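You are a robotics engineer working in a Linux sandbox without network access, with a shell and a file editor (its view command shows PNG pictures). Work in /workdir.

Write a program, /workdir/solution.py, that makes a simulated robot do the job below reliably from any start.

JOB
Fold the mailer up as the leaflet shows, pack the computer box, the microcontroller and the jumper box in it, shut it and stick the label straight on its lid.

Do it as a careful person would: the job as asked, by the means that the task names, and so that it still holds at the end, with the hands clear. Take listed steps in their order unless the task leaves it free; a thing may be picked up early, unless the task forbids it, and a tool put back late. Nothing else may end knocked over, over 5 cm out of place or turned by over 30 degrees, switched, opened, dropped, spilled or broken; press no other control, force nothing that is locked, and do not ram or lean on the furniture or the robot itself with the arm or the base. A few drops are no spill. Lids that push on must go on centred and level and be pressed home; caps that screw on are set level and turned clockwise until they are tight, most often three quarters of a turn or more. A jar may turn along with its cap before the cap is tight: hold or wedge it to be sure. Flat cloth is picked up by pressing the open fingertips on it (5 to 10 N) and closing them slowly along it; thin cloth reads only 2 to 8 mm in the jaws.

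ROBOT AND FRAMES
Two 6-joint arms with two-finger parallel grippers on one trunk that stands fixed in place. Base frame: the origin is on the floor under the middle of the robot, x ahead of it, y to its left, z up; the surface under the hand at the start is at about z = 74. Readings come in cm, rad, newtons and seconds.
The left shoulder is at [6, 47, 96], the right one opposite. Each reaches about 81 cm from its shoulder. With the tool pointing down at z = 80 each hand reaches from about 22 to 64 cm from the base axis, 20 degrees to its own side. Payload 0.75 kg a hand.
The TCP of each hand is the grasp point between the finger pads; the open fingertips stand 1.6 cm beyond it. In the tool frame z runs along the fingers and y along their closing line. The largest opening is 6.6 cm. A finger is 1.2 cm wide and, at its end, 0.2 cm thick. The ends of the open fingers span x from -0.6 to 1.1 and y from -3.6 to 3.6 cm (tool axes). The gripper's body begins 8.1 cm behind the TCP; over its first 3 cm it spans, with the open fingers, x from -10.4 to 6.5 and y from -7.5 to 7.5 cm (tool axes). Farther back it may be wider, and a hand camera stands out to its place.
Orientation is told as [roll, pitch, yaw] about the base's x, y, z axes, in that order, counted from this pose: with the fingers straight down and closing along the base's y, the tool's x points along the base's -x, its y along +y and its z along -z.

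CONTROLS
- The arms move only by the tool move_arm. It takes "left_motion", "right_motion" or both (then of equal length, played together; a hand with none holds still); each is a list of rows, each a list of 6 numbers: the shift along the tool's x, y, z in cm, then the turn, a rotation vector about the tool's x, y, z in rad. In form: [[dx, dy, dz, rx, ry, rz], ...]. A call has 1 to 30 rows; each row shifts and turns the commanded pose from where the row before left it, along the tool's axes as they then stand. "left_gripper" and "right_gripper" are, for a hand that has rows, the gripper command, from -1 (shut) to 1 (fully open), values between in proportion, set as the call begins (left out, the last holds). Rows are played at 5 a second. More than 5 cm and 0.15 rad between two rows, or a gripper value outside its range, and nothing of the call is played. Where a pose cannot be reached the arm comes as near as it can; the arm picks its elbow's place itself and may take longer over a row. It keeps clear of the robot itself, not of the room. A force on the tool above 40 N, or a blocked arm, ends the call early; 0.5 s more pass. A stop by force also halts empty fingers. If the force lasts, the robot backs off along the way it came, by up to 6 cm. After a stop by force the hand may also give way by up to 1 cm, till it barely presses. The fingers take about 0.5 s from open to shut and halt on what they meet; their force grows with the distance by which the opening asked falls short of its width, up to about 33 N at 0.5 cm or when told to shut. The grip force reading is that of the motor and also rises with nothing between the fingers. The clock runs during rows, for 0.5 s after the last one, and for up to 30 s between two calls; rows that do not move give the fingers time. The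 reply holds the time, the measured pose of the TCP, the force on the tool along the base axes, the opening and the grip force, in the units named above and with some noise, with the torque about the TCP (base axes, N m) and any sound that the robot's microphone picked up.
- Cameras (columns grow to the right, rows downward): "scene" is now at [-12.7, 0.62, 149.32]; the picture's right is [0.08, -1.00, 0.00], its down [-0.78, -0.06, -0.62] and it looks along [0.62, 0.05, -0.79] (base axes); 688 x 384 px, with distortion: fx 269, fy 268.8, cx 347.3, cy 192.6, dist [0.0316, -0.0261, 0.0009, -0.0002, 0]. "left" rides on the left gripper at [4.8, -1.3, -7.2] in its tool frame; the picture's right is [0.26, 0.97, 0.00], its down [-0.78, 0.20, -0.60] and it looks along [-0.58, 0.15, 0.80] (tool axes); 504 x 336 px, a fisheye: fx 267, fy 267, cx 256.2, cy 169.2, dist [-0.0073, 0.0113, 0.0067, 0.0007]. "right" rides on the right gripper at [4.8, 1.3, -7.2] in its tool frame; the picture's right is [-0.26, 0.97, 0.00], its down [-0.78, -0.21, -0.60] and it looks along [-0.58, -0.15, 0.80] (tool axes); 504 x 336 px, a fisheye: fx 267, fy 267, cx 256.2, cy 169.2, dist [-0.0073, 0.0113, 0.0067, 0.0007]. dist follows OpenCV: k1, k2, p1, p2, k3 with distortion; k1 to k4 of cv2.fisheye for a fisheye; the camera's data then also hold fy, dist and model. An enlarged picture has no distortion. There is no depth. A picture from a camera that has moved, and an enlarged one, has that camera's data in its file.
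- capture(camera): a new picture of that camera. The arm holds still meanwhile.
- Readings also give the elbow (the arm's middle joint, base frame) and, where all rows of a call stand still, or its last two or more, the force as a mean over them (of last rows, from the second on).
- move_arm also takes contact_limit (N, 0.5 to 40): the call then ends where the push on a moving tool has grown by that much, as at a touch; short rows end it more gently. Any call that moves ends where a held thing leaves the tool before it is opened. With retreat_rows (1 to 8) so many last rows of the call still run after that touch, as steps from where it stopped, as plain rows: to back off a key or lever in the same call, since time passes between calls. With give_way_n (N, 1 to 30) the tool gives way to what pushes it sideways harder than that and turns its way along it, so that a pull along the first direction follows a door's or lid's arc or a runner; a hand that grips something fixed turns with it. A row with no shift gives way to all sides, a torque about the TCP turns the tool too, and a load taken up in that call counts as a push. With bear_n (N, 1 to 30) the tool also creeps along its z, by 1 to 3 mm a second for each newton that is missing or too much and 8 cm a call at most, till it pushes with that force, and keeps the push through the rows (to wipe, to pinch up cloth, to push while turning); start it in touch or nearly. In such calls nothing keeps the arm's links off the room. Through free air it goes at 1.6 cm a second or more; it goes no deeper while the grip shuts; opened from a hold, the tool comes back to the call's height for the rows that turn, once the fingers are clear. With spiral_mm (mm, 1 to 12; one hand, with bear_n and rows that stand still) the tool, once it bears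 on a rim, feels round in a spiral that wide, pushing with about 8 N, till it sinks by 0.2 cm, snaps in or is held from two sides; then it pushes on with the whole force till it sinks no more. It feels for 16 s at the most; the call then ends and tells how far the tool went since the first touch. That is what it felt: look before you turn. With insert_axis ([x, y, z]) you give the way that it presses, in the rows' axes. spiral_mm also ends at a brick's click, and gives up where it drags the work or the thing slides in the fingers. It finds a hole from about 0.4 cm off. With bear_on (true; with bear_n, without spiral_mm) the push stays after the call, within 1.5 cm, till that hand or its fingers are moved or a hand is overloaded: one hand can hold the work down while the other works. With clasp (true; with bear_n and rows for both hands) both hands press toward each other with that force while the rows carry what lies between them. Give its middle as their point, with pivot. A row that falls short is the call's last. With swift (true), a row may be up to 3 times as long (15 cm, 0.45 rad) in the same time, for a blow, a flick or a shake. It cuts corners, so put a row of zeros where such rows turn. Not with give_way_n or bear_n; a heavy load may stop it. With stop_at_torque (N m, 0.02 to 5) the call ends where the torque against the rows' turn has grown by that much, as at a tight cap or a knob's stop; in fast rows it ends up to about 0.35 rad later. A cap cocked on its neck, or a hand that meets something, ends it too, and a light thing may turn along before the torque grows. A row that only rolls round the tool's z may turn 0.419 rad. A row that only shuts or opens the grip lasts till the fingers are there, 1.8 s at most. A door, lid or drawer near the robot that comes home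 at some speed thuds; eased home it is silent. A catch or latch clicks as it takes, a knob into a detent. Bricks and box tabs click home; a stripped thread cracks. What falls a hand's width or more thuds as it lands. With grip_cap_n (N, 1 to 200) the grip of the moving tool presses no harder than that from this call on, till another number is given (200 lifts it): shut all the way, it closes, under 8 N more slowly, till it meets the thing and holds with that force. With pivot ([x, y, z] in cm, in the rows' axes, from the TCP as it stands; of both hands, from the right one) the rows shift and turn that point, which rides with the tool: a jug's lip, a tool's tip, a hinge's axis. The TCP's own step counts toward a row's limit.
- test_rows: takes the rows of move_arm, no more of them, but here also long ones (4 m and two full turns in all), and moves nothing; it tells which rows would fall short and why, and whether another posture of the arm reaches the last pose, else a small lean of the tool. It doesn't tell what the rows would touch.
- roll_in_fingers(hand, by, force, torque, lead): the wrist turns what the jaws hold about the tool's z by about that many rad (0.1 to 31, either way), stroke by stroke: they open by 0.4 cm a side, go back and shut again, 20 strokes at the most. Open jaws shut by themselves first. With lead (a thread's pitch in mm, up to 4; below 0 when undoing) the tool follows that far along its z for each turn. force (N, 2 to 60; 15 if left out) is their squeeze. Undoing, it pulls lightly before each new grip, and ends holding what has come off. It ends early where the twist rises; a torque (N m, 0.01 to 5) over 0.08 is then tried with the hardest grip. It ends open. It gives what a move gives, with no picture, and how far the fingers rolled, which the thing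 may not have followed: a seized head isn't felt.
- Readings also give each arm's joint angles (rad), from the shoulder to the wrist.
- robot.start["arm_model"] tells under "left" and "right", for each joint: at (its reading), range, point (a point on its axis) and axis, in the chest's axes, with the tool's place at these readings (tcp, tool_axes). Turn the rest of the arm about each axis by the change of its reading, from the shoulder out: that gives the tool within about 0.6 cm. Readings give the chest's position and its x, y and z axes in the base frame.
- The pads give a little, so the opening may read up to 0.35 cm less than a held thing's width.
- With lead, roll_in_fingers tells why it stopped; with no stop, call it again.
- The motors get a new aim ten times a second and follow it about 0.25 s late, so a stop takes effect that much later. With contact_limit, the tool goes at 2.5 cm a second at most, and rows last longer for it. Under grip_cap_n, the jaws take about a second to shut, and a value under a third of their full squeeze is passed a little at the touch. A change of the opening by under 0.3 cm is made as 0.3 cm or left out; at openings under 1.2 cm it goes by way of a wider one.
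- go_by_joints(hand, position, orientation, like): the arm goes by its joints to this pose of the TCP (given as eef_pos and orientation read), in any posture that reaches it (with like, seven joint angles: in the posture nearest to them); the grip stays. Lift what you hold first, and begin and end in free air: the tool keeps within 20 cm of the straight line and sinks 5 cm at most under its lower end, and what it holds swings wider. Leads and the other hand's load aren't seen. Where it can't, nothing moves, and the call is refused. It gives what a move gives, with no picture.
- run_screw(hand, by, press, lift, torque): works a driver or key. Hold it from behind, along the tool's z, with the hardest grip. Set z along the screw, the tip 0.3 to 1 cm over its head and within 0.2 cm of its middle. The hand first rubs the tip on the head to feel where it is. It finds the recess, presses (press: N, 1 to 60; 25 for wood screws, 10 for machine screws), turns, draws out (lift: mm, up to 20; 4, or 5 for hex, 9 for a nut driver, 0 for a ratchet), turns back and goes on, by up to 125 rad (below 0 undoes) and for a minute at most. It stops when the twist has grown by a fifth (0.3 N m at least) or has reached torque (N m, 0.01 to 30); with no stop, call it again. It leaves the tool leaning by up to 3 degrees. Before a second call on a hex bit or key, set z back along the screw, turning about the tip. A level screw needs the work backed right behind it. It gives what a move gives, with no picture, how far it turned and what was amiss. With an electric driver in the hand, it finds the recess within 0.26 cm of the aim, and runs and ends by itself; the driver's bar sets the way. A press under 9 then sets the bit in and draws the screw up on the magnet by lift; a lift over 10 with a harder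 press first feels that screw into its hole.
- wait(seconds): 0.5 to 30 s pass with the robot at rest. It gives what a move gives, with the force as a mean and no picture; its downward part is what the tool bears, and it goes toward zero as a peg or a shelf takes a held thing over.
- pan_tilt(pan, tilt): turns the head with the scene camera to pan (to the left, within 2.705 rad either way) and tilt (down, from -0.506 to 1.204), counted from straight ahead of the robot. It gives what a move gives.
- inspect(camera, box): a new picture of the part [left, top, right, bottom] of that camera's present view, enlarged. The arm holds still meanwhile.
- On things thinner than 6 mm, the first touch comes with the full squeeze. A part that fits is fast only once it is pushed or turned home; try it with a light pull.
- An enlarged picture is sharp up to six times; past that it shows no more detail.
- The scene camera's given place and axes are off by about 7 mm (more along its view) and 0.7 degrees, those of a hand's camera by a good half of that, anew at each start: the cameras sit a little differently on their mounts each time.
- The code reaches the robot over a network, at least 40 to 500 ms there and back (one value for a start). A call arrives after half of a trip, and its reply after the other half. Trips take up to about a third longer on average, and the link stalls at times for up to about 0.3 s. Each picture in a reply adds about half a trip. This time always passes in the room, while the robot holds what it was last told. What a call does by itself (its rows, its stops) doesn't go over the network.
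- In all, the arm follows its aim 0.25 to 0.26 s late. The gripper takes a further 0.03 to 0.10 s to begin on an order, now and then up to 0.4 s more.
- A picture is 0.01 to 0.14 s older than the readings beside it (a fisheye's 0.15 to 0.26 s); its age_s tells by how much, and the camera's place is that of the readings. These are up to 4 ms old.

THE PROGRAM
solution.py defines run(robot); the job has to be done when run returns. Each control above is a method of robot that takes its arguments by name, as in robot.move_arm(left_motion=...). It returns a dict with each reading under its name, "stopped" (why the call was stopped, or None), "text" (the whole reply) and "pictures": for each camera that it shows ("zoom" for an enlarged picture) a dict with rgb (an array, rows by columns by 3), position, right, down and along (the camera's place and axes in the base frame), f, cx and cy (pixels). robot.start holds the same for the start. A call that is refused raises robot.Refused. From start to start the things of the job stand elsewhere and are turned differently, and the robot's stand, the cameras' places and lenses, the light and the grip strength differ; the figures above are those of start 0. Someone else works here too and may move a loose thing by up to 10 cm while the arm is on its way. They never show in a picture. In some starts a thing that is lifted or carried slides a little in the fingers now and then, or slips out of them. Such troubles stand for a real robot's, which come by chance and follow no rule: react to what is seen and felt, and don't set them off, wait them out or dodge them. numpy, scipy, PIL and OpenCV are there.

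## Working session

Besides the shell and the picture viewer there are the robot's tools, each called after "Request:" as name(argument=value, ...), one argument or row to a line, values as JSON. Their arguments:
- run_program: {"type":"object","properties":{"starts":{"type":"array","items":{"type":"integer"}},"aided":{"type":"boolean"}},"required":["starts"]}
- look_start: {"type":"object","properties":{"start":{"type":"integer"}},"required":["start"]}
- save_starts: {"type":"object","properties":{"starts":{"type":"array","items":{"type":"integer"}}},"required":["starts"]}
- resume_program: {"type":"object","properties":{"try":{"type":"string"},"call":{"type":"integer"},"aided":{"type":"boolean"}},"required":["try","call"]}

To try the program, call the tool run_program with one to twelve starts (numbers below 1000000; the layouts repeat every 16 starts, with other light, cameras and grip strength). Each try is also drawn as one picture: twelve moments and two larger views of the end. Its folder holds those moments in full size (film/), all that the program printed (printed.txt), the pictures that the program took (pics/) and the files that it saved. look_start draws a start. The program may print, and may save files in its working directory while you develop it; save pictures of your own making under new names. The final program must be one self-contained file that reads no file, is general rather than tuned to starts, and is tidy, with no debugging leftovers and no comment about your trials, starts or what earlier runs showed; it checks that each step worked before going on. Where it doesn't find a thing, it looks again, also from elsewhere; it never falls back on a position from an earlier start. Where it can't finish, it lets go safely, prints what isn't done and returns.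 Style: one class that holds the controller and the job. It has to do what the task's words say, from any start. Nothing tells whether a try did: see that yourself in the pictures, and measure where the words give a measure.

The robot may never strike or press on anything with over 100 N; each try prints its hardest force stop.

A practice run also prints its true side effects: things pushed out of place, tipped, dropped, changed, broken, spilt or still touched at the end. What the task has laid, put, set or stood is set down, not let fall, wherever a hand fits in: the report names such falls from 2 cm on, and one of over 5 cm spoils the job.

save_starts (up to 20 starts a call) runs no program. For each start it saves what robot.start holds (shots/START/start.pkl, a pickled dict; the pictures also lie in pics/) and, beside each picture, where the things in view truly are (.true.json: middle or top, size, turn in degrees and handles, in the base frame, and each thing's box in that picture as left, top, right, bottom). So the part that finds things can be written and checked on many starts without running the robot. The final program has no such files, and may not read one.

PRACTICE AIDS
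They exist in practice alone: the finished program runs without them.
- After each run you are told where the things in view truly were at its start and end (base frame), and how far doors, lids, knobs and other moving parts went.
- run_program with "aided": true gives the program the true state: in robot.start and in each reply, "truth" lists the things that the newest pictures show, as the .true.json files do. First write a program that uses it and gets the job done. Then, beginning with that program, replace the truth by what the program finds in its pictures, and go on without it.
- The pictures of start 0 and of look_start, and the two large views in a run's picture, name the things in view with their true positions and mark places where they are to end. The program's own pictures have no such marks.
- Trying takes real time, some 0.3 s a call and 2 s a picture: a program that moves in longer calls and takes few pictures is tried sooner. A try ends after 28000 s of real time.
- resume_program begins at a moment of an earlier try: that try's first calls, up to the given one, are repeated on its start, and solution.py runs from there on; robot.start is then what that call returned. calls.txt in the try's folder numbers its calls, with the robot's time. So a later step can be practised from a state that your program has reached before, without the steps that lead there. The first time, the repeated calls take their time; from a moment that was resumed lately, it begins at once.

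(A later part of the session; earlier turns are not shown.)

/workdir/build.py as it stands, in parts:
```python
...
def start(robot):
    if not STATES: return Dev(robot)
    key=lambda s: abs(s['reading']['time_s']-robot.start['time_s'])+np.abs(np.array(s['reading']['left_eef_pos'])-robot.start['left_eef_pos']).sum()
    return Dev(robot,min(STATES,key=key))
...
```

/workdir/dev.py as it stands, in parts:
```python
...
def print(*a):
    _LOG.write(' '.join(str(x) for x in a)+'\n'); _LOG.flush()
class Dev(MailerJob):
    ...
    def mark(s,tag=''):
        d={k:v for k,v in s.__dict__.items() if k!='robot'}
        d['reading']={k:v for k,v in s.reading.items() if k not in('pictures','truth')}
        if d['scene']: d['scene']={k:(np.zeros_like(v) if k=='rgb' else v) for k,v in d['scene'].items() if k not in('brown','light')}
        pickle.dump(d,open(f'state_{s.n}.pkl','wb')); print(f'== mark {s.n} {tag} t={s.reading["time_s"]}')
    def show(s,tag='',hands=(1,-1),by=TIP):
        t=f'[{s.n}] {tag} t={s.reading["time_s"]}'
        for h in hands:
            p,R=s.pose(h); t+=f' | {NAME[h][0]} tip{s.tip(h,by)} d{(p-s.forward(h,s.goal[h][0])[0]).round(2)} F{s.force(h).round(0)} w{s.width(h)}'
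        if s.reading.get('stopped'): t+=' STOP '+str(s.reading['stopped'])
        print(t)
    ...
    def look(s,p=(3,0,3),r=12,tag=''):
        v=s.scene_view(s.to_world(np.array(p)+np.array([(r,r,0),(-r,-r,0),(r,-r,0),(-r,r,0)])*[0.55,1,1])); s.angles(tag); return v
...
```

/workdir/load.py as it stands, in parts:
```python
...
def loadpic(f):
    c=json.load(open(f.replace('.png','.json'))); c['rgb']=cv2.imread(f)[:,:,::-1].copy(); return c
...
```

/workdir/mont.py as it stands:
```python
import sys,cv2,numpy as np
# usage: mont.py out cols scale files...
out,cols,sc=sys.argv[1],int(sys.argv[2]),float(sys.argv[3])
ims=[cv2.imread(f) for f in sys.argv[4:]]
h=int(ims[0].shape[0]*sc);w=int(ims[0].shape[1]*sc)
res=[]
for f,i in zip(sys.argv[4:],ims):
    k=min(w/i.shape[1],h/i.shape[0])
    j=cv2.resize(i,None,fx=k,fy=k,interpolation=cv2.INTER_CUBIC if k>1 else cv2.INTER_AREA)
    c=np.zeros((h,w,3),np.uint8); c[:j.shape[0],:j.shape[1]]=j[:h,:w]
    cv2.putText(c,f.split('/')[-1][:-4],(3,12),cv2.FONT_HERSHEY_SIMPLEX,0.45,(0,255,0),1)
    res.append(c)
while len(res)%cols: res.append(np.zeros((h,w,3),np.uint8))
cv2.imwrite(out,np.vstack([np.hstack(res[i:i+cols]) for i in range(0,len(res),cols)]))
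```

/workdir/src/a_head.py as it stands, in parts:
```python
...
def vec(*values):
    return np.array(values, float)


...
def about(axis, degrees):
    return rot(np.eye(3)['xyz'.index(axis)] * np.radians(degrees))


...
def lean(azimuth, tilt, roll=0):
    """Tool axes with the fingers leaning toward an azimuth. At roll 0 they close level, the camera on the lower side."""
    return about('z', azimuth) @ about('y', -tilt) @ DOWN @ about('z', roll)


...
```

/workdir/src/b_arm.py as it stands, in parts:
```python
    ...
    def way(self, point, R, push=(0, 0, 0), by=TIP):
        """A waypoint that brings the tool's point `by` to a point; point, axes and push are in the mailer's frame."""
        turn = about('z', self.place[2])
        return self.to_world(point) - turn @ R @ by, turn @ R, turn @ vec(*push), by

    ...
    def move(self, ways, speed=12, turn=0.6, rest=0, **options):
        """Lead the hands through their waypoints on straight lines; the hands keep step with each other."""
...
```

```bash
cd /workdir && cat src/c_see.py src/d_survey.py; cat build.py lr.sh; cat chk.py
```

```text
    # ---- pictures ----

    @staticmethod
    def camera(picture):
        return dict(rgb=picture['rgb'], position=vec(*picture['position']), fisheye=picture.get('model') == 'fisheye',
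                    axes=np.c_[picture['right'], picture['down'], picture['along']], dist=list(picture.get('dist', [0] * 5)),
                    focus=vec(picture['f'], picture.get('fy', picture['f'])), centre=vec(picture['cx'], picture['cy']))

    def corrected(self, h, q, cam, offset, mount):
        """A hand's camera, moved from where it is read to where the joint offsets and its mount truly put it."""
        (p, R, _, _), (p2, R2, _, _) = self.forward(h, q), self.forward(h, q + offset)
        cam = shifted(cam, np.r_[R @ mount[:3], R @ mount[3:]])
        return shifted(cam, np.r_[p2 - p, rotvec(R2 @ R.T)], p)

    def hand_view(self, h):
        cam = self.camera(self.call('capture', camera=NAME[h])['pictures'][NAME[h]])
        return self.corrected(h, self.joints(h) - self.offset[h], cam, self.offset[h], self.mount[h])

    def aim_head(self, pan, tilt):
        self.call('pan_tilt', pan=pan, tilt=tilt)
        self.scene = self.camera(self.call('capture', camera='scene')['pictures']['scene'])

    def scene_view(self, points):
        """An enlarged scene picture that holds all these points."""
        pixels, size = project(self.scene, points), vec(*self.scene['rgb'].shape[1::-1])
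        half = size / 2 * np.clip((np.ptp(pixels, axis=0) / size).max(), 1 / 6, 1)
        middle = np.clip((pixels.min(0) + pixels.max(0)) / 2, half, size - half)
        box = [int(v) for v in np.r_[middle - half, middle + half]]
        return shifted(self.camera(self.call('inspect', camera='scene', box=box)['pictures']['zoom']), self.scene_error)

    @staticmethod
    def brownness(cam):
        """How much redder than blue each pixel is, and how bright."""
        if 'brown' not in cam:
            rgb = cv2.GaussianBlur(cam['rgb'].astype(np.float32), (0, 0), 0.8)
            cam['light'] = rgb.sum(2)
            cam['brown'] = (rgb[..., 0] - rgb[..., 2]) / (cam['light'] + 30)
        return cam['brown'], cam['light']

    @staticmethod
    def outline_samples(step=0.6):
        """Points along the flat blank's outline and the outward normals there."""
        points, normals = [], []
        for a, b in zip(OUTLINE, OUTLINE[1:]):
            length, along = np.linalg.norm(b - a), unit(b - a + 1e-9)
            for d in np.linspace(0.4, length - 0.4, max(0, int((length - 0.4) / step))):
                points.append((*(a + along * d), CARD))
                normals.append((-along[1], along[0], 0))
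        return np.array(points), np.array(normals)

    def match_outline(self, cam, place, reach):
        """Find where the card ends beside each point of the blank's outline: (points, pixels, pixel normals)."""
        brown, light = self.brownness(cam)
        points, normals = self.outline_samples()
        normals = normals @ about('z', place[2]).T
        points[((cam['position'] - self.to_world(points, place)) * normals).sum(1) > 0, 2] = 0
        world = self.to_world(points, place)
        pixels = project(cam, world)
        across = (project(cam, world + 0.1 * np.cross(normals, [0, 0, 1])) - pixels)[:, ::-1] * [-1, 1]
        across /= np.linalg.norm(across, axis=1)[:, None] + 1e-9
        across *= np.sign(((project(cam, world + 0.1 * normals) - pixels) * across).sum(1))[:, None]
        steps = np.arange(-reach - 3, reach + 3.1, 0.5)
        line = pixels[:, None] + across[:, None] * steps[:, None]
        b, lit = sample(brown, line), sample(light, line) > 0.3 * np.percentile(light, 75)
        drop = (b[:, :-8] + b[:, 2:-6] - b[:, 6:-2] - b[:, 8:]) / 2 * lit[:, 8:] * lit[:, :-8]
        best = drop.argmax(1)
        good = (drop.max(1) > 0.04) & (best > 0) & (best < drop.shape[1] - 1)
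        good &= (pixels > 4).all(1) & (pixels < vec(*brown.shape[::-1]) - 4).all(1)
        return points[good], (pixels + across * steps[best + 4][:, None])[good], across[good]

    def outline_misses(self, cam, place, matches):
        points, pixels, across = matches
        return ((project(cam, self.to_world(points, place)) - pixels) * across).sum(1)

    def search_blank(self, cam):
        """The flat blank's rough place, from its shape in a top view of the table."""
        x, y = np.meshgrid(np.arange(0, 85, 0.5), np.arange(-55, 55, 0.5), indexing='ij')
        brown, light = (sample(image, project(cam, np.c_[x.ravel(), y.ravel(), np.full(x.size, TABLE)])).reshape(x.shape)
                        for image in self.brownness(cam))
        lit = light > 0.5 * np.percentile(light, 70)
        grey, card = np.percentile(brown[lit & (np.abs(y) < 30) & (x < 60)], [20, 80])
        vote = (np.clip(2 * (brown - grey) / (card - grey) - 1, -1, 1) * lit).astype(np.float32)
        best = (0, None)
        for yaw in range(-45, 46, 3):
            corners = OUTLINE @ about('z', yaw)[:2, :2].T * 2 + (48, 60)
            inside = cv2.fillPoly(np.zeros((116, 120), np.float32), [corners[:, ::-1].round().astype(np.int32)], 1)
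            shape = 2 * inside - cv2.dilate(inside, np.ones((9, 9)))
            score = cv2.matchTemplate(vote, shape, cv2.TM_CCORR) / np.abs(shape).sum()
            i, j = np.unravel_index(score.argmax(), score.shape)
            if score[i, j] > best[0]:
                best = score[i, j], vec(x[i + 48, 0], y[0, j + 60], yaw)
        return best[1] if best[0] > 0.4 else None

    def fit_blank(self, cam, place):
        """The flat blank's exact place near a rough one, or None."""
        for reach in (14, 7, 3, 3):
            matches = self.match_outline(cam, place, reach)
            if len(matches[0]) < 40:
                return None
            fit = least_squares(lambda p: self.outline_misses(cam, p, matches), place, loss='cauchy', f_scale=reach / 3)
            place = fit.x
        return place if (np.abs(fit.fun) < 2).sum() > 70 else None

    def fit_camera(self, cam):
        """Outline matches in a picture from a camera whose pose is known only to some degrees."""
        self.brownness(cam)
        turns = np.radians(np.mgrid[-9:10:3, -9:10:3, -9:10:3].reshape(3, -1).T)
        points, normals = self.outline_samples(1.5)
        inner, outer = (self.to_world(points + side * normals) for side in (-0.9, 0.9))

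        def contrast(turn):
            moved = shifted(cam, np.r_[0, 0, 0, turn])
            a, b = project(moved, inner), project(moved, outer)
            lit = np.minimum(sample(cam['light'], a), sample(cam['light'], b)) > 0.3 * bright
            return (np.clip(sample(cam['brown'], a) - sample(cam['brown'], b), -0.1, 0.1) * lit).sum()

        bright, tries = np.percentile(cam['light'], 75), []
        for turn in sorted(turns, key=contrast)[-3:]:
            change = np.r_[0, 0, 0, turn]
            for reach in (20, 10, 5, 3):
                matches = self.match_outline(shifted(cam, change), self.place, reach)
                fit = least_squares(lambda c: np.r_[self.outline_misses(shifted(cam, c), self.place, matches), c[:3] / 2, c[3:] * 7],
                                    change, loss='cauchy', f_scale=max(0.7, reach / 5), x_scale=[1, 1, 1, .03, .03, .03], max_nfev=8)
                change = fit.x
            tries.append(tuple(part[np.abs(fit.fun[:-6]) < 2] for part in matches))
        return max(tries, key=lambda matches: len(matches[0]))

    def solve_calibration(self, scene, shots):
        """Fit joint offsets, camera mounts and the blank's place to all pictures. Returns the share of points that fit."""
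        spread = np.r_[[0.04] * 6, [0.3] * 3, [0.006] * 3]
        spread = np.r_[spread, spread, [0.5] * 3, [0.008] * 3, 3, 3, 5]
        start = np.r_[np.zeros(30), self.place]

        def cameras(z):
            arm = {LEFT: z[:12], RIGHT: z[12:24]}
            return [shifted(scene, z[24:30])] + [self.corrected(h, q, cam, arm[h][:6], arm[h][6:]) for h, q, cam in shots]

        def misses(z):
            parts = [self.outline_misses(cam, z[30:], found) for cam, found in zip(cameras(z), matches)]
            return np.concatenate(parts + [2 * (z - start) / spread])

        matches = [self.match_outline(scene, self.place, 4)] + [self.fit_camera(cam) for _, _, cam in shots]
        z = least_squares(misses, start, loss='soft_l1', f_scale=3, x_scale=spread, max_nfev=12).x
        matches = [self.match_outline(cam, z[30:], 5) for cam in cameras(z)]
        fit = least_squares(misses, z, loss='soft_l1', x_scale=spread, max_nfev=8)
        z = fit.x
        for h, part in ((LEFT, z[:12]), (RIGHT, z[12:24])):
            self.goal[h] = self.goal[h][0] + part[:6] - self.offset[h], self.goal[h][1]
            self.offset[h], self.mount[h] = part[:6], part[6:]
        self.scene_error, self.place = z[24:30], z[30:]
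        return min((np.abs(self.outline_misses(cam, self.place, found)) < 2.5).sum() / max(len(found[0]), 70)
                   for cam, found in zip(cameras(z), matches))

    # ---- getting to know the scene ----

    def blank_view(self, place):
        corners = [(x, y, 0) for x in (-14, 31) for y in (-25, 25)]
        return self.scene_view(self.to_world(corners, place))

    def find_blank(self):
        """The flat blank's place and an enlarged picture of it."""
        for pan, tilt in ((0, 0.9), (0.25, 0.8), (-0.25, 1.0)):
            self.aim_head(pan, tilt)
            rough = self.search_blank(shifted(self.scene, self.scene_error))
            if rough is not None:
                view = self.blank_view(rough)
                place = self.fit_blank(view, rough)
                if place is not None:
                    return place, view
        raise Setback('the flat mailer was not found')

    def calibrate(self):
        """Look at the flat blank from several postures and work out where hands and cameras truly are."""
        views = [((0, 13, 14), 0, 0, 0), ((0, 18, 12), -95, 45, -90), ((2, 18, 12), -95, 45, 0), ((4, 14, 14), -90, 15, 90),
                 ((2, 15, 13), -60, 25, 0), ((2, 15, 14), -15, 30, 0)]
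        for _ in range(3):
            for h in NAME:
                self.jump(h, vec(30, 30 * h, 100), DOWN)
            self.scene_error = np.zeros(6)
            self.place, scene = self.find_blank()
            middle, shots = vec(max(self.place[0], 32), np.clip(self.place[1], -8, 8), TABLE), []
            for point, azimuth, tilt, roll in views:
                axes = {h: lean(azimuth * h, tilt, roll * h) for h in NAME}
                targets = {h: self.posture(h, middle + vec(1, h, 1) * point - axes[h] @ TIP, axes[h]) for h in NAME}
                targets = {h: q for h, q in targets.items() if q is not None}
                self.swing(targets, rest=1)
                for h in targets:
                    picture = self.call('capture', camera=NAME[h])['pictures'][NAME[h]]
                    shots.append((h, self.joints(h) - self.offset[h], self.camera(picture)))
            if self.solve_calibration(scene, shots) > 0.7:
                return
        raise Setback('the hands could not be calibrated on the blank')
import sys,glob,base64,zlib
src=''.join(open(f).read() for f in sorted(glob.glob('src/[a-y]_*.py')))
if sys.argv[1:2]==['final']:
    open('solution.py','w').write(src+open('src/z_run.py').read()); sys.exit()
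sts=[]
for t,n in zip(sys.argv[1::2],sys.argv[2::2]):
    b=base64.b64encode(zlib.compress(open(f'runs/{t}/state_{n}.pkl','rb').read())).decode()
    sts.append(f'pickle.loads(__import__("zlib").decompress(__import__("base64").b64decode("{b}")))')
s=src+open('dev.py').read()+'\nSTATES=['+','.join(sts)+''']
def start(robot):
    if not STATES: return Dev(robot)
    key=lambda s: abs(s['reading']['time_s']-robot.start['time_s'])+np.abs(np.array(s['reading']['left_eef_pos'])-robot.start['left_eef_pos']).sum()
    return Dev(robot,min(STATES,key=key))
'''+open('exp.py').read()
compile(s,'solution.py','exec'); open('solution.py','w').write(s)
#!/bin/bash
# show log of the newest run, montage of its own pictures
d=$(ls -d /workdir/runs/* | sort -V | tail -1); echo $d; cat $d/log.txt | cut -c1-330; tail -5 $d/printed.txt | cut -c1-300
fs=$(ls $d/pics/*.png | grep -v '/000_' | grep -E "${1:-zoom}" | tail -${3:-12})
[ -n "$fs" ] && python3 /workdir/mont.py /workdir/tmp/b.png ${2:-3} ${4:-0.7} $fs
# offline clearance checker (dev only)
from load import *
def polypts(poly,step=0.4):
    P=np.array(poly,float); lo,hi=P.min(0),P.max(0)
    G=np.mgrid[lo[0]:hi[0]:step*2,lo[1]:hi[1]:step*2].reshape(2,-1).T
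    G=[g for g in G if cv2.pointPolygonTest(P.astype(np.float32),tuple(map(float,g)),False)>0]
    for a,b in zip(P,np.roll(P,-1,0)): G+=list(np.linspace(a,b,int(np.linalg.norm(b-a)/step)+2))
    return np.c_[np.array(G),np.full(len(G),0.15)]
PTS={k:polypts(v[3]) for k,v in PANELS.items()}
def boxd(X,lo,hi):
    d=np.maximum(lo-X,X-hi); return np.linalg.norm(np.maximum(d,0),axis=1)+np.minimum(d.max(1),0)
def parts(h,w):
    P={'rail':((-3.2,-7.6,-10),(2,7.6,-7.7)),'cam':((2,-1.3*h-1.4,-9.6),(6.4,-1.3*h+1.4,-7.3)),'d405':((-10.4,-2.6,-14),(-4,2.6,-10)),'body':((-4,-2.6,-22),(2.5,2.6,-10))}
    return P
def fingerbox(z,w,s):
    t=np.clip((1.6-z)/6.9,0,1); x0=-0.15-2.65*t; x1=0.9+1.9*t; a=w/2+0.45*t; b=w/2+0.25+2.75*t
    return (x0,x1,a,b) if s>0 else (x0,x1,-b,-a)
def handsdf(X,h,w):
    out={k:boxd(X,np.array(a),np.array(b)) for k,(a,b) in parts(h,w).items()}
    for s in (1,-1):
        x0,x1,y0,y1=fingerbox(X[:,2],w,s); n=len(X)
        out['f%+d'%s]=boxd(X,np.c_[x0,y0,np.full(n,-7.7)],np.c_[x1,y1,np.full(n,1.6)])*0.93
    return out
def handpts(h,w):
    out={}
    for k,(a,b) in parts(h,w).items():
        out[k]=np.array(np.meshgrid(*[np.linspace(a[i],b[i],int((b[i]-a[i])/1.5)+2) for i in range(3)])).reshape(3,-1).T
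    for s in (1,-1):
        L=[]
        for z in np.linspace(1.6,-7.7,12):
            x0,x1,y0,y1=fingerbox(z,w,s); L+=[(x,y,z) for x in (x0,(x0+x1)/2,x1) for y in (y0,y1)]
        out['f%+d'%s]=np.array(L)
    return out
J=job('024_start3',23); J.offset={h:np.zeros(6) for h in NAME}
def clear(hands,angles,place=(33.7,0,0),lim=1.2,skip=(),boxes={},bend=1):
    """hands: {h:(point,R,by,width)} in mailer frame -> string of near misses"""
    J.place=vec(*place); out=[]; W={}
    for h,(pt,R,by,w) in hands.items():
        p=vec(*pt)-R@by; hp={k:v@R.T+p for k,v in handpts(h,w).items()}; W[h]=(p,R,w,hp); near=[]
        for k in PANELS:
            X=(folded(k,PTS[k],angles)-p)@R
            for part,d in handsdf(X,h,w).items():
                if d.min()-0.15<lim and k not in skip: near.append((d.min()-0.15,f'{part}/{k}'))
        for part,X in hp.items():
            if X[:,2].min()<lim+1 and part[0]!='f': near.append((X[:,2].min(),f'{part}/table'))
            d=boxd(J.to_world(X),vec(-50,-60,77.2),vec(17.8,60,83.2)).min()
            if d<lim+0.5: near.append((d,f'{part}/DECK'))
            for n,(lo,hi) in boxes.items():
                d=boxd(X,vec(*lo),vec(*hi)).min()
                if d<lim: near.append((d,f'{part}/{n}'))
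        wp=J.way(pt,R,by=by); q=J.posture(h,wp[0],wp[1],bend)
        if q is None: near.append((-9,'UNREACHABLE'))
        else:
            pl=J.forward(h,q)[2]; arm=np.linspace(pl[2],pl[4],12)
            d=boxd(arm,vec(-50,-60,77.2),vec(17.8,60,83.2)).min()-3.5
            if d<lim: near.append((d,'arm/DECK'))
            if abs(q[4])<0.2: near.append((0,'SINGULAR'))
        out.append(NAME[h][0]+('' if q is None else '[%.1f %.1f %.1f]'%tuple(q[3:]))+' '+' '.join(f'{n}:{d:.1f}' for d,n in sorted(near)).replace("'",'').replace(', ',','))
    if len(W)==2:
        p,R,w,_=W[1]; d=min((v.min(),a+'/'+b) for b,X in W[-1][3].items() for a,v in handsdf((X-p)@R,1,w).items())
        out.append('hands %.1f %s'%d)
    return ' | '.join(out)
def wallpt(f,w,r,y,d=0.15): return vec(f*(5.67+r*cosd(w)+d*sind(w)),y,0.15+r*sind(w)-d*cosd(w))
```

```bash
cd /workdir && ./lr.sh; ls runs | tail -5; ls runs/055_start3 runs/055_start3/pics
```

```text
/workdir/runs/055_start3
[170] up t=314.0 | l tip[-1.15  8.06  8.05] d[-0.13 -0.03 -0.15] F[-3.  5.  4.] w5.36
   [171]  mailer [33.2, 1.0, 74.1] -5.0 0 {'Lwall top': 8.9, 'Louter': 90.4, 'Linner': 33.8, 'Lback ear': 90.1, 'back': 85.3}
[172] a15 t=315.3 | l tip[-1.21  7.77  7.72] d[-0.22  0.01 -0.27] F[-2.  4.  8.] w5.4
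   [173]  mailer [33.2, 1.0, 74.1] -5.0 0 {'Lwall top': 14.0, 'Linner': 45.9}
[174] a28 t=316.5 | l tip[-1.17  7.41  7.05] d[-0.19  0.03 -0.55] F[0. 2. 9.] w5.44
   [175]  mailer [33.2, 1.0, 74.1] -5.0 0 {'Lwall top': 30.3, 'Linner': 61.0}
[176] a45 t=317.8 | l tip[-1.18  7.25  5.98] d[-0.19  0.17 -1.03] F[-1.  1.  7.] w5.44
   [177]  mailer [33.2, 1.0, 74.1] -5.0 0 {'Lwall top': 76.6, 'Linner': 49.0}
[178] a62 t=319.2 | l tip[-1.28  7.29  5.61] d[-0.27  0.3  -0.83] F[-0.  0.  2.] w5.44
   [179]  mailer [33.2, 1.0, 74.1] -5.0 0 {'Lwall top': 83.7, 'Louter': 87.1, 'Lback ear': 89.1, 'Lfront ear': 91.9}
== mark 179 broken t=319.2
[180] shift t=321.8 | l tip[-1.01  5.52  6.62] d[0.01 0.28 0.01] F[ 1.  4. -0.] w4.44
   [181]  mailer [33.2, 1.0, 74.1] -5.0 0 {'Lwall top': 58.4, 'Louter': 90.5, 'Linner': 38.9, 'Lback ear': 92.2, 'Lfront ear': 95.7}
[182] 117 t=323.6 | l tip[-0.75  5.72  5.42] d[ 0.25  0.22 -0.12] F[-2.  6.  4.] w3.88
   [183]  mailer [33.3, 0.9, 74.1] -5.0 0 {'Lwall top': 72.3, 'Linner': 47.8, 'Lfront ear': 96.9}
[184] 132 t=325.0 | l tip[-0.69  6.08  4.71] d[ 0.32  0.22 -0.07] F[-1.  7.  4.] w3.12
   [185]  mailer [33.3, 0.9, 74.1] -5.0 0 {'Lwall top': 83.9, 'Linner': 52.9}
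[186] 150 t=326.3 | l tip[-0.79  6.56  4.1 ] d[0.21 0.04 0.07] F[-1.  7.  6.] w2.48
   [187]  mailer [33.3, 0.9, 74.1] -6.0 0 {'Lwall top': 93.8, 'Linner': 56.3, 'Lback ear': 91.1, 'Lfront ear': 93.9}
[188] 168 t=327.5 | l tip[-0.73  7.18  3.91] d[ 0.25 -0.18  0.32] F[-0.  5.  3.] w1.84
   [189]  mailer [33.3, 0.8, 74.1] -6.0 0 {'Lwall top': 95.7, 'Linner': 65.0, 'Lback ear': 89.8, 'Lfront ear': 91.9}
== mark 189 168 t=327.5
[190] shut t=329.2 | l tip[-0.68  7.56  3.94] d[ 0.28 -0.41  0.48] F[-1.  6.  2.] w1.72
   [191]  mailer [33.3, 0.8, 74.1] -6.0 0 {'Louter': 89.1, 'Lfront ear': 89.4}
== mark 191 squeezed t=329.2
[192] open t=330.8 | l tip[-0.88  7.53  3.79] d[ 0.08 -0.44  0.33] F[ 0. -0.  4.] w3.04
   [193]  mailer [33.3, 0.8, 74.1] -6.0 0 {'Lwall top': 93.6, 'Linner': 58.1}
051_start3
052_start3
053_start3
054_start3
055_start3
runs/055_start3:
calls.txt
film
film.png
log.txt
pics
printed.txt
solution.py
state_179.pkl
state_189.pkl
state_191.pkl

runs/055_start3/pics:
206_zoom.json
206_zoom.png
209_zoom.json
209_zoom.png
211_zoom.json
211_zoom.png
213_zoom.json
213_zoom.png
215_zoom.json
215_zoom.png
217_zoom.json
217_zoom.png
219_zoom.json
219_zoom.png
221_zoom.json
221_zoom.png
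224_zoom.json
224_zoom.png
226_zoom.json
226_zoom.png
228_zoom.json
228_zoom.png
230_zoom.json
230_zoom.png
232_zoom.json
232_zoom.png
```

View /workdir/tmp/b.png

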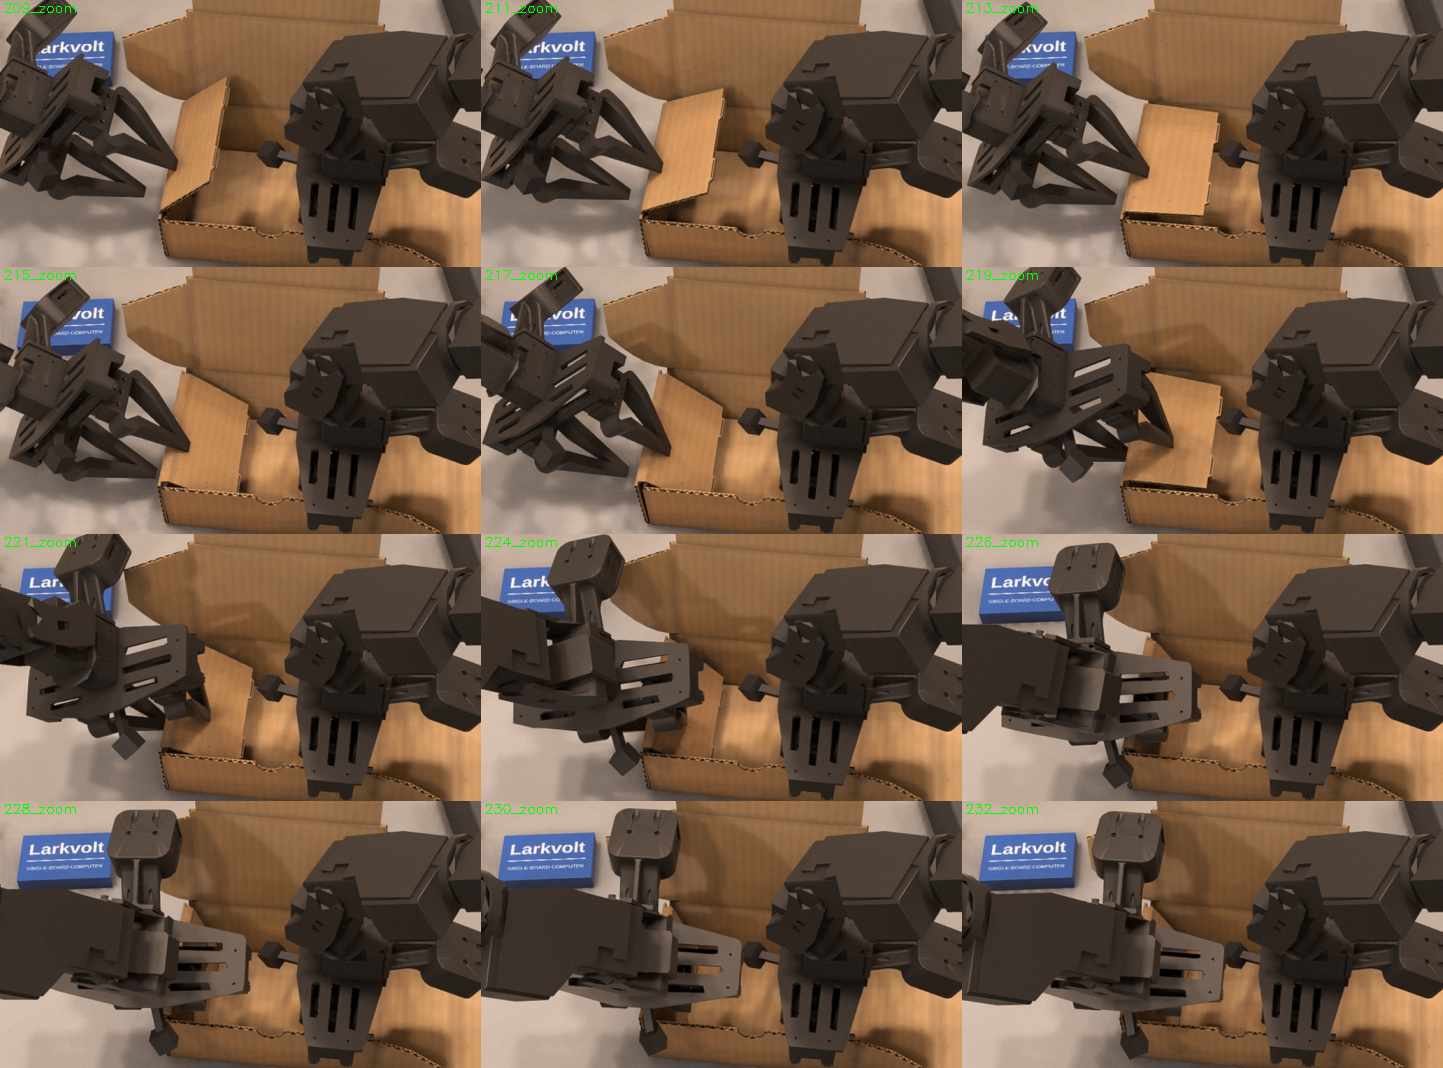

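```bash
cd /workdir && cat > exp.py <<'E'
def run(robot):
    c=start(robot); h=1; x=-1
    L=lambda t: (c.show(t,(h,),vec(0.35,0,1.5)),c.look((4,3*h,7),19))
    R=lean(-90*h,0,-90*h)@about('y',-25)
    W=lambda y,z,Fy=0,Fz=0: c.way((x,y*h,z),R,(0,-h*Fy,Fz),vec(0.35,0,1.5))
    c.move({h:[W(7.3,3.9)]},rest=1,grip={h:4.4}); L('open')
    c.move({h:[W(7.2,1.3)]},speed=5,rest=1); L('down')
    for wd in (3.0,2.2,1.4,0):
        c.move({h:[W(9.1-max(wd,1)/2,1.3,1)]},rest=3,grip={h:wd}); L(f'w{wd}')
    c.mark('shut')
    c.move({h:[W(8.3,1.3)]},rest=3,grip={h:3}); L('open')
    c.move({h:[W(8.0,9)]},rest=1); L('up')
E
python3 build.py 055_start3 189
```

```text
(no output)
```

Request:
resume_program(
  try="055_start3",
  call=189,
  aided=true,
)

```text
start 3: the program ran to its end; ended at 340 s after 16 calls; force stops 0; side effects: parcel is still touched; picture: runs/056_start3/film.png
truly, at the start (base frame, cm): mailer middle [34.5, -0.3, 74.1], turned -94.0 degrees; computer box middle [49.2, 21.6, 74.8], turned -86.0 degrees; mailer inside top [34.9, -0.3, 74.3], turned -94.0 degrees; microcontroller middle [29.3, -25.9, 74.8], turned 1.0 degrees; jumper box middle [62.8, 24.2, 74.8], turned -38.0 degrees; label middle [47.9, -23.3, 81.6], turned -80.0 degrees; mailer left wall top middle [35.7, 15.2, 74.1], turned to 0.0 degrees (shut 90.0, open 0.0); mailer left outer wall middle [35.4, 11.7, 74.1], turned to -0.0 degrees (shut 90.0, open 0.0); mailer left inner wall middle [35.9, 18.6, 74.1], turned to 0.0 degrees (shut 90.0, open 0.0); mailer left back ear middle [44.0, 10.0, 74.1], turned to 0.0 degrees (shut 90.0, open 0.0); mailer left front ear middle [26.7, 11.4, 74.1], turned to -0.0 degrees (shut 90.0, open 0.0); mailer right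 inner wall middle [33.1, -19.1, 74.1], turned to 0.0 degrees (shut 90.0, open 0.0); mailer right wall top middle [33.4, -15.7, 74.1], turned to 0.0 degrees (shut 90.0, open 0.0); mailer right outer wall middle [33.6, -12.2, 74.1], turned to -0.0 degrees (shut 90.0, open 0.0); mailer left lid wing middle [52.7, 8.4, 74.1], turned to 0.0 degrees (shut 90.0, open 0.0); mailer back wall middle [43.3, -0.9, 74.1], turned to -0.0 degrees (shut 90.0, open 0.0)
truly, at the end (base frame, cm): mailer middle [33.3, 0.8, 74.1], turned -96.0 degrees; computer box middle [49.2, 21.6, 74.8], turned -86.0 degrees; mailer inside top [33.7, 0.8, 74.3], turned -96.0 degrees; microcontroller middle [29.3, -25.9, 74.8], turned 1.0 degrees; jumper box middle [62.8, 24.2, 74.8], turned -38.0 degrees; label middle [47.9, -23.3, 81.6], turned -80.0 degrees; mailer left inner wall middle [34.3, 10.4, 80.6], turned to 58.4 degrees (shut 90.0, open 0.0); mailer front wall middle [27.3, 1.4, 77.2], turned to 82.2 degrees (shut 90.0, open 0.0); mailer left wall top middle [34.6, 13.4, 79.4], turned to 53.5 degrees (shut 90.0, open 0.0); mailer left front ear middle [30.6, 9.7, 77.5], turned to 88.2 degrees (shut 90.0, open 0.0); mailer right front ear middle [25.8, -9.4, 77.1], turned to -10.5 degrees (shut 90.0, open 0.0); mailer right outer wall middle [32.1, -11.1, 74.2], turned to 0.6 degrees (shut 90.0, open 0.0); mailer left lid wing middle [40.4, 10.1, 86.0], turned to 12.0 degrees (shut 90.0, open 0.0); mailer left outer wall middle [34.4, 11.6, 76.6], turned to 51.7 degrees (shut 90.0, open 0.0); mailer left back ear middle [37.6, 9.1, 77.4], turned to 85.7 degrees (shut 90.0, open 0.0); mailer back wall middle [39.2, 0.2, 77.3], turned to 85.2 degrees (shut 90.0, open 0.0)
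truly, parts that move: mailer left wall top turns from 90 (shut) to 0 (open) degrees: 0 at the start, 0 to 95.7 on the way, 53.5 at the end; mailer left outer wall turns from 90 (shut) to 0 (open) degrees: -0 at the start, -0 to 90.6 on the way, 51.7 at the end; mailer left inner wall turns from 90 (shut) to 0 (open) degrees: 0 at the start, 0 to 110.1 on the way, 58.4 at the end; mailer left back ear turns from 90 (shut) to 0 (open) degrees: 0 at the start, 0 to 92.8 on the way, 85.7 at the end; mailer left front ear turns from 90 (shut) to 0 (open) degrees: -0 at the start, -0 to 100.2 on the way, 88.2 at the end; mailer right inner wall turns from 90 (shut) to 0 (open) degrees: 0 at the start, 0 to 0 on the way, 0 at the end; mailer right wall top turns from 90 (shut) to 0 (open) degrees: 0 at the start, 0 to 0.2 on the way, 0.2 at the end; mailer right outer wall turns from 90 (shut) to 0 (open) degrees: -0 at the start, -0 to 0.6 on the way, 0.6 at the end
```

```bash
cd /workdir && ./lr.sh
```

```text
/workdir/runs/056_start3
[190] open t=328.6 | l tip[-1.06  7.25  3.87] d[-0.06 -0.03 -0.03] F[-2.  4.  3.] w4.36
   [191]  mailer [33.3, 0.8, 74.1] -6.0 0 {'Lwall top': 85.2, 'Louter': 87.3, 'Linner': 49.7, 'Lfront ear': 89.3}
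[192] down t=330.1 | l tip[-0.82  6.84  2.04] d[ 0.13 -0.35  0.74] F[-3.  8. 12.] w4.32
   [193]  mailer [33.3, 0.8, 74.1] -6.0 0 {'Lwall top': 91.1, 'Louter': 88.5, 'Linner': 54.1}
[194] w3.0 t=332.0 | l tip[-0.67  7.55  1.64] d[ 0.32 -0.06  0.34] F[ 3. -4. -2.] w2.92
   [195]  mailer [33.3, 0.8, 74.1] -6.0 0 {'Lwall top': 94.7, 'Linner': 64.2, 'front': 85.2}
[196] w2.2 t=333.5 | l tip[-0.63  7.83  1.75] d[ 0.35 -0.18  0.45] F[ 2. -2. -0.] w2.32
   [197]  mailer [33.3, 0.8, 74.1] -6.0 0 {'Lwall top': 89.4, 'Linner': 74.8}
[198] w1.4 t=334.9 | l tip[-0.63  8.11  1.85] d[ 0.34 -0.29  0.55] F[ 1. -3.  3.] w1.64
   [199]  mailer [33.3, 0.8, 74.1] -6.0 0 {'Lwall top': 75.4, 'Linner': 95.8}
[200] w0 t=336.4 | l tip[-0.63  8.47  1.86] d[ 0.34 -0.14  0.56] F[-0. -2.  2.] w0.84
   [201]  mailer [33.3, 0.8, 74.1] -6.0 0 {'Lwall top': 70.0, 'Louter': 90.0, 'Linner': 110.1}
== mark 201 shut t=336.4
[202] open t=337.8 | l tip[-0.8   8.4   1.54] d[0.21 0.09 0.24] F[-2.  3.  3.] w2.96
   [203]  mailer [33.3, 0.8, 74.1] -6.0 0 {'Lwall top': 73.6, 'Louter': 89.0, 'Linner': 94.4, 'front': 82.7}
[204] up t=339.5 | l tip[-1.11  8.    8.92] d[-0.11  0.02 -0.08] F[ 0. -1. -3.] w2.96
   [205]  mailer [33.3, 0.8, 74.1] -6.0 0 {'Lwall top': 53.5, 'Louter': 51.7, 'Linner': 58.4, 'Lback ear': 85.7, 'Lfront ear': 88.2}
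```

```bash
cd /workdir && cat top.py | head -40; ls runs/039_start3/pics | head -30; ls runs/051_start3/pics | head
```

```text
import sys; from lib0 import *
def topview(c,z=74,x0=10,x1=72,y0=-45,y1=45,s=4.4):
    X,Y=np.meshgrid(np.arange(x1,x0,-1/s),np.arange(y1,y0,-1/s),indexing='ij')
    U=project(c,np.c_[X.ravel(),Y.ravel(),np.full(X.size,z)]).reshape(*X.shape,2).astype(np.float32)
    return cv2.remap(c['rgb'],U[...,0],U[...,1],cv2.INTER_CUBIC)
if __name__=='__main__':
    ims=[]
    for i in range(16):
        c=loadpic(f'shots/{i}/pics/000_scene.png'); im=topview(c)[:,:,::-1].copy()
        im=np.clip(im*(110/im.mean()),0,255).astype(np.uint8)
        t=json.load(open(f'shots/{i}/pics/000_scene.true.json')); t=t['things'] if isinstance(t,dict) else t
        T={a['name']:a for a in t}; m=T['mailer']; o=V(*m['centre']); Q=Rz(m['yaw']+90)
        print(i,'mailer',o[:2],m['yaw']+90,*[(k[:5],(Q.T@(V(*T[k]['centre'])-o))[:2].round(1).tolist(),int((T[k]['yaw']-m['yaw']-90+90)%180-90)) for k in('computer box','microcontroller','jumper box','label') if k in T])
        cv2.putText(im,str(i),(3,16),0,0.6,(0,255,0),2); ims.append(im)
    cv2.imwrite('tmp/a.png',np.vstack([np.hstack(ims[i:i+4]) for i in range(0,16,4)]))
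000_left.json
000_left.png
000_right.json
000_right.png
000_scene.json
000_scene.png
004_scene.json
004_scene.png
005_zoom.json
005_zoom.png
007_left.json
007_left.png
008_right.json
008_right.png
010_left.json
010_left.png
011_right.json
011_right.png
014_left.json
014_left.png
015_right.json
015_right.png
018_left.json
018_left.png
019_right.json
019_right.png
021_left.json
021_left.png
022_right.json
022_right.png
075_zoom.json
075_zoom.png
086_zoom.json
086_zoom.png
089_zoom.json
089_zoom.png
092_zoom.json
092_zoom.png
095_zoom.json
095_zoom.png
```

```bash
cd /workdir && cat > t7.py <<'E'
from top import *
ims=[]
for n in ('005_zoom','007_left','010_left'):
    c=loadpic(f'runs/039_start3/pics/{n}.png'); im=cv2.resize(c['rgb'][:,:,::-1],None,fx=1.4 if n!='005_zoom' else 1.0,fy=1.4 if n!='005_zoom' else 1.0,interpolation=cv2.INTER_CUBIC); print(im.shape); ims.append(cv2.resize(im,(756,int(756*im.shape[0]/im.shape[1]))))
cv2.imwrite('tmp/a.png',np.vstack(ims))
E
python3 t7.py; cat > exp.py <<'E'
def run(robot):
    c=start(robot); h=1; x=-1
    L=lambda t: (c.show(t,(h,),vec(0.35,0,1.5)),c.look((4,3*h,7),19))
    R=lean(-90*h,0,-90*h)@about('y',-25)
    W=lambda y,z,Fy=0,Fz=0,R=R: c.way((x,y*h,z),R,(0,-h*Fy,Fz),vec(0.35,0,1.5))
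    for Fz,z in ((8,1.8),(15,1.7),(22,1.6),(29,1.5),(33,1.3)):
        c.move({h:[W(8.5,z,0,-Fz)]},rest=2); L(f'F{Fz}')
    c.mark('pressed')
    c.move({h:[W(8.5,1.5)]},rest=1)
    c.move({h:[W(8.3,1.5)]},rest=3,grip={h:3}); L('open')
E
python3 build.py 056_start3 201
```

```text
(382, 688, 3)
(470, 706, 3)
(470, 706, 3)
```

Request:
resume_program(
  try="056_start3",
  call=201,
  aided=true,
)

```text
start 3: the program ran to its end; ended at 346 s after 13 calls; force stops 1, the hardest at 40 N; side effects: none; picture: runs/057_start3/film.png
truly, at the start (base frame, cm): mailer middle [34.5, -0.3, 74.1], turned -94.0 degrees; computer box middle [49.2, 21.6, 74.8], turned -86.0 degrees; mailer inside top [34.9, -0.3, 74.3], turned -94.0 degrees; microcontroller middle [29.3, -25.9, 74.8], turned 1.0 degrees; jumper box middle [62.8, 24.2, 74.8], turned -38.0 degrees; label middle [47.9, -23.3, 81.6], turned -80.0 degrees; mailer left wall top middle [35.7, 15.2, 74.1], turned to 0.0 degrees (shut 90.0, open 0.0); mailer left outer wall middle [35.4, 11.7, 74.1], turned to -0.0 degrees (shut 90.0, open 0.0); mailer left inner wall middle [35.9, 18.6, 74.1], turned to 0.0 degrees (shut 90.0, open 0.0); mailer left back ear middle [44.0, 10.0, 74.1], turned to 0.0 degrees (shut 90.0, open 0.0); mailer left front ear middle [26.7, 11.4, 74.1], turned to -0.0 degrees (shut 90.0, open 0.0); mailer right inner wall middle [33.1, -19.1, 74.1], turned to 0.0 degrees (shut 90.0, open 0.0); mailer right wall top middle [33.4, -15.7, 74.1], turned to 0.0 degrees (shut 90.0, open 0.0); mailer right outer wall middle [33.6, -12.2, 74.1], turned to -0.0 degrees (shut 90.0, open 0.0); mailer left lid wing middle [52.7, 8.4, 74.1], turned to 0.0 degrees (shut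 90.0, open 0.0); mailer back wall middle [43.3, -0.9, 74.1], turned to -0.0 degrees (shut 90.0, open 0.0)
truly, at the end (base frame, cm): mailer middle [33.2, 1.0, 74.1], turned -94.0 degrees; computer box middle [49.2, 21.6, 74.8], turned -86.0 degrees; mailer inside top [33.6, 1.0, 74.3], turned -94.0 degrees; microcontroller middle [29.3, -25.9, 74.8], turned 1.0 degrees; jumper box middle [62.8, 24.2, 74.8], turned -38.0 degrees; label middle [47.9, -23.3, 81.6], turned -80.0 degrees; mailer left inner wall middle [33.8, 9.1, 77.5], turned to 98.5 degrees (shut 90.0, open 0.0); mailer left outer wall middle [33.8, 9.8, 77.3], turned to 89.6 degrees (shut 90.0, open 0.0); mailer left front ear middle [30.6, 9.7, 77.3], turned to 89.5 degrees (shut 90.0, open 0.0); mailer left wall top middle [33.8, 9.5, 80.5], turned to 80.8 degrees (shut 90.0, open 0.0); mailer front wall middle [27.4, 1.4, 77.3], turned to 87.6 degrees (shut 90.0, open 0.0); mailer right front ear middle [26.1, -9.5, 77.1], turned to -10.5 degrees (shut 90.0, open 0.0); mailer right outer wall middle [32.2, -11.0, 74.2], turned to 0.7 degrees (shut 90.0, open 0.0); mailer back wall middle [38.9, 0.6, 77.3], turned to 87.6 degrees (shut 90.0, open 0.0); mailer right back ear middle [38.5, -10.4, 77.1], turned to -9.7 degrees (shut 90.0, open 0.0); mailer left lid wing middle [39.5, 10.5, 86.0], turned to 12.0 degrees (shut 90.0, open 0.0)
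truly, parts that move: mailer left wall top turns from 90 (shut) to 0 (open) degrees: 0 at the start, 0 to 95.7 on the way, 80.8 at the end; mailer left outer wall turns from 90 (shut) to 0 (open) degrees: -0 at the start, -0 to 90 on the way, 89.6 at the end; mailer left inner wall turns from 90 (shut) to 0 (open) degrees: 0 at the start, 0 to 110.1 on the way, 98.5 at the end; mailer left back ear turns from 90 (shut) to 0 (open) degrees: 0 at the start, 0 to 89.6 on the way, 89.6 at the end; mailer left front ear turns from 90 (shut) to 0 (open) degrees: -0 at the start, -0 to 91.9 on the way, 89.5 at the end; mailer right inner wall turns from 90 (shut) to 0 (open) degrees: 0 at the start, 0 to 0 on the way, 0 at the end; mailer right wall top turns from 90 (shut) to 0 (open) degrees: 0 at the start, 0 to 0.2 on the way, 0.2 at the end; mailer right outer wall turns from 90 (shut) to 0 (open) degrees: -0 at the start, -0 to 1.3 on the way, 0.7 at the end
```

```bash
cd /workdir && ./lr.sh
```

```text
/workdir/runs/057_start3
[202] F8 t=337.8 | l tip[-0.64  8.46  1.9 ] d[ 0.34 -0.06  0.09] F[ 3. -3. -1.] w0.84
   [203]  mailer [33.3, 0.8, 74.1] -6.0 0 {}
[204] F15 t=339.3 | l tip[-0.61  8.56  1.83] d[0.38 0.02 0.13] F[-1.  2. 19.] w0.84
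   [205]  mailer [33.3, 0.8, 74.1] -6.0 0 {'Lwall top': 75.1, 'Linner': 105.1}
   NOTE 206 ['heard: click, click']
[206] F22 t=340.7 | l tip[-0.56  8.52  1.73] d[ 0.42 -0.02  0.13] F[-2.  4. 32.] w0.88
   [207]  mailer [33.3, 0.8, 74.1] -6.0 0 {'Lwall top': 80.8, 'Linner': 99.6, 'back': 87.0}
[208] F29 t=342.7 | l tip[-0.5   8.6   1.39] d[ 0.5   0.06 -0.11] F[-1.  3. 36.] w0.84
   [209]  mailer [33.3, 0.8, 74.1] -6.0 0 {'front': 83.3}
   NOTE 210 ['stopped in row 3 (left hand): the force on the tool passed its limit at 40 N (the readings are from after the stop); the commanded pose is now the measured one']
[210] F33 t=343.8 | l tip[-0.6   8.47  1.34] d[0. 0. 0.] F[-1.  1.  0.] w0.8 STOP stopped in row 3 (left hand): the force on the tool passed its limit at 40 N (the readings are from after the stop); the commanded pose is now the measured one
   [211]  mailer [33.3, 0.8, 74.1] -6.0 0 {}
== mark 211 pressed t=343.8
[213] open t=346.2 | l tip[-0.66  8.02  2.17] d[ 0.3  -0.29  0.67] F[-2.  3.  0.] w3.04
   [214]  mailer [33.2, 1.0, 74.1] -4.0 0 {'Linner': 98.5, 'front': 87.6}
```

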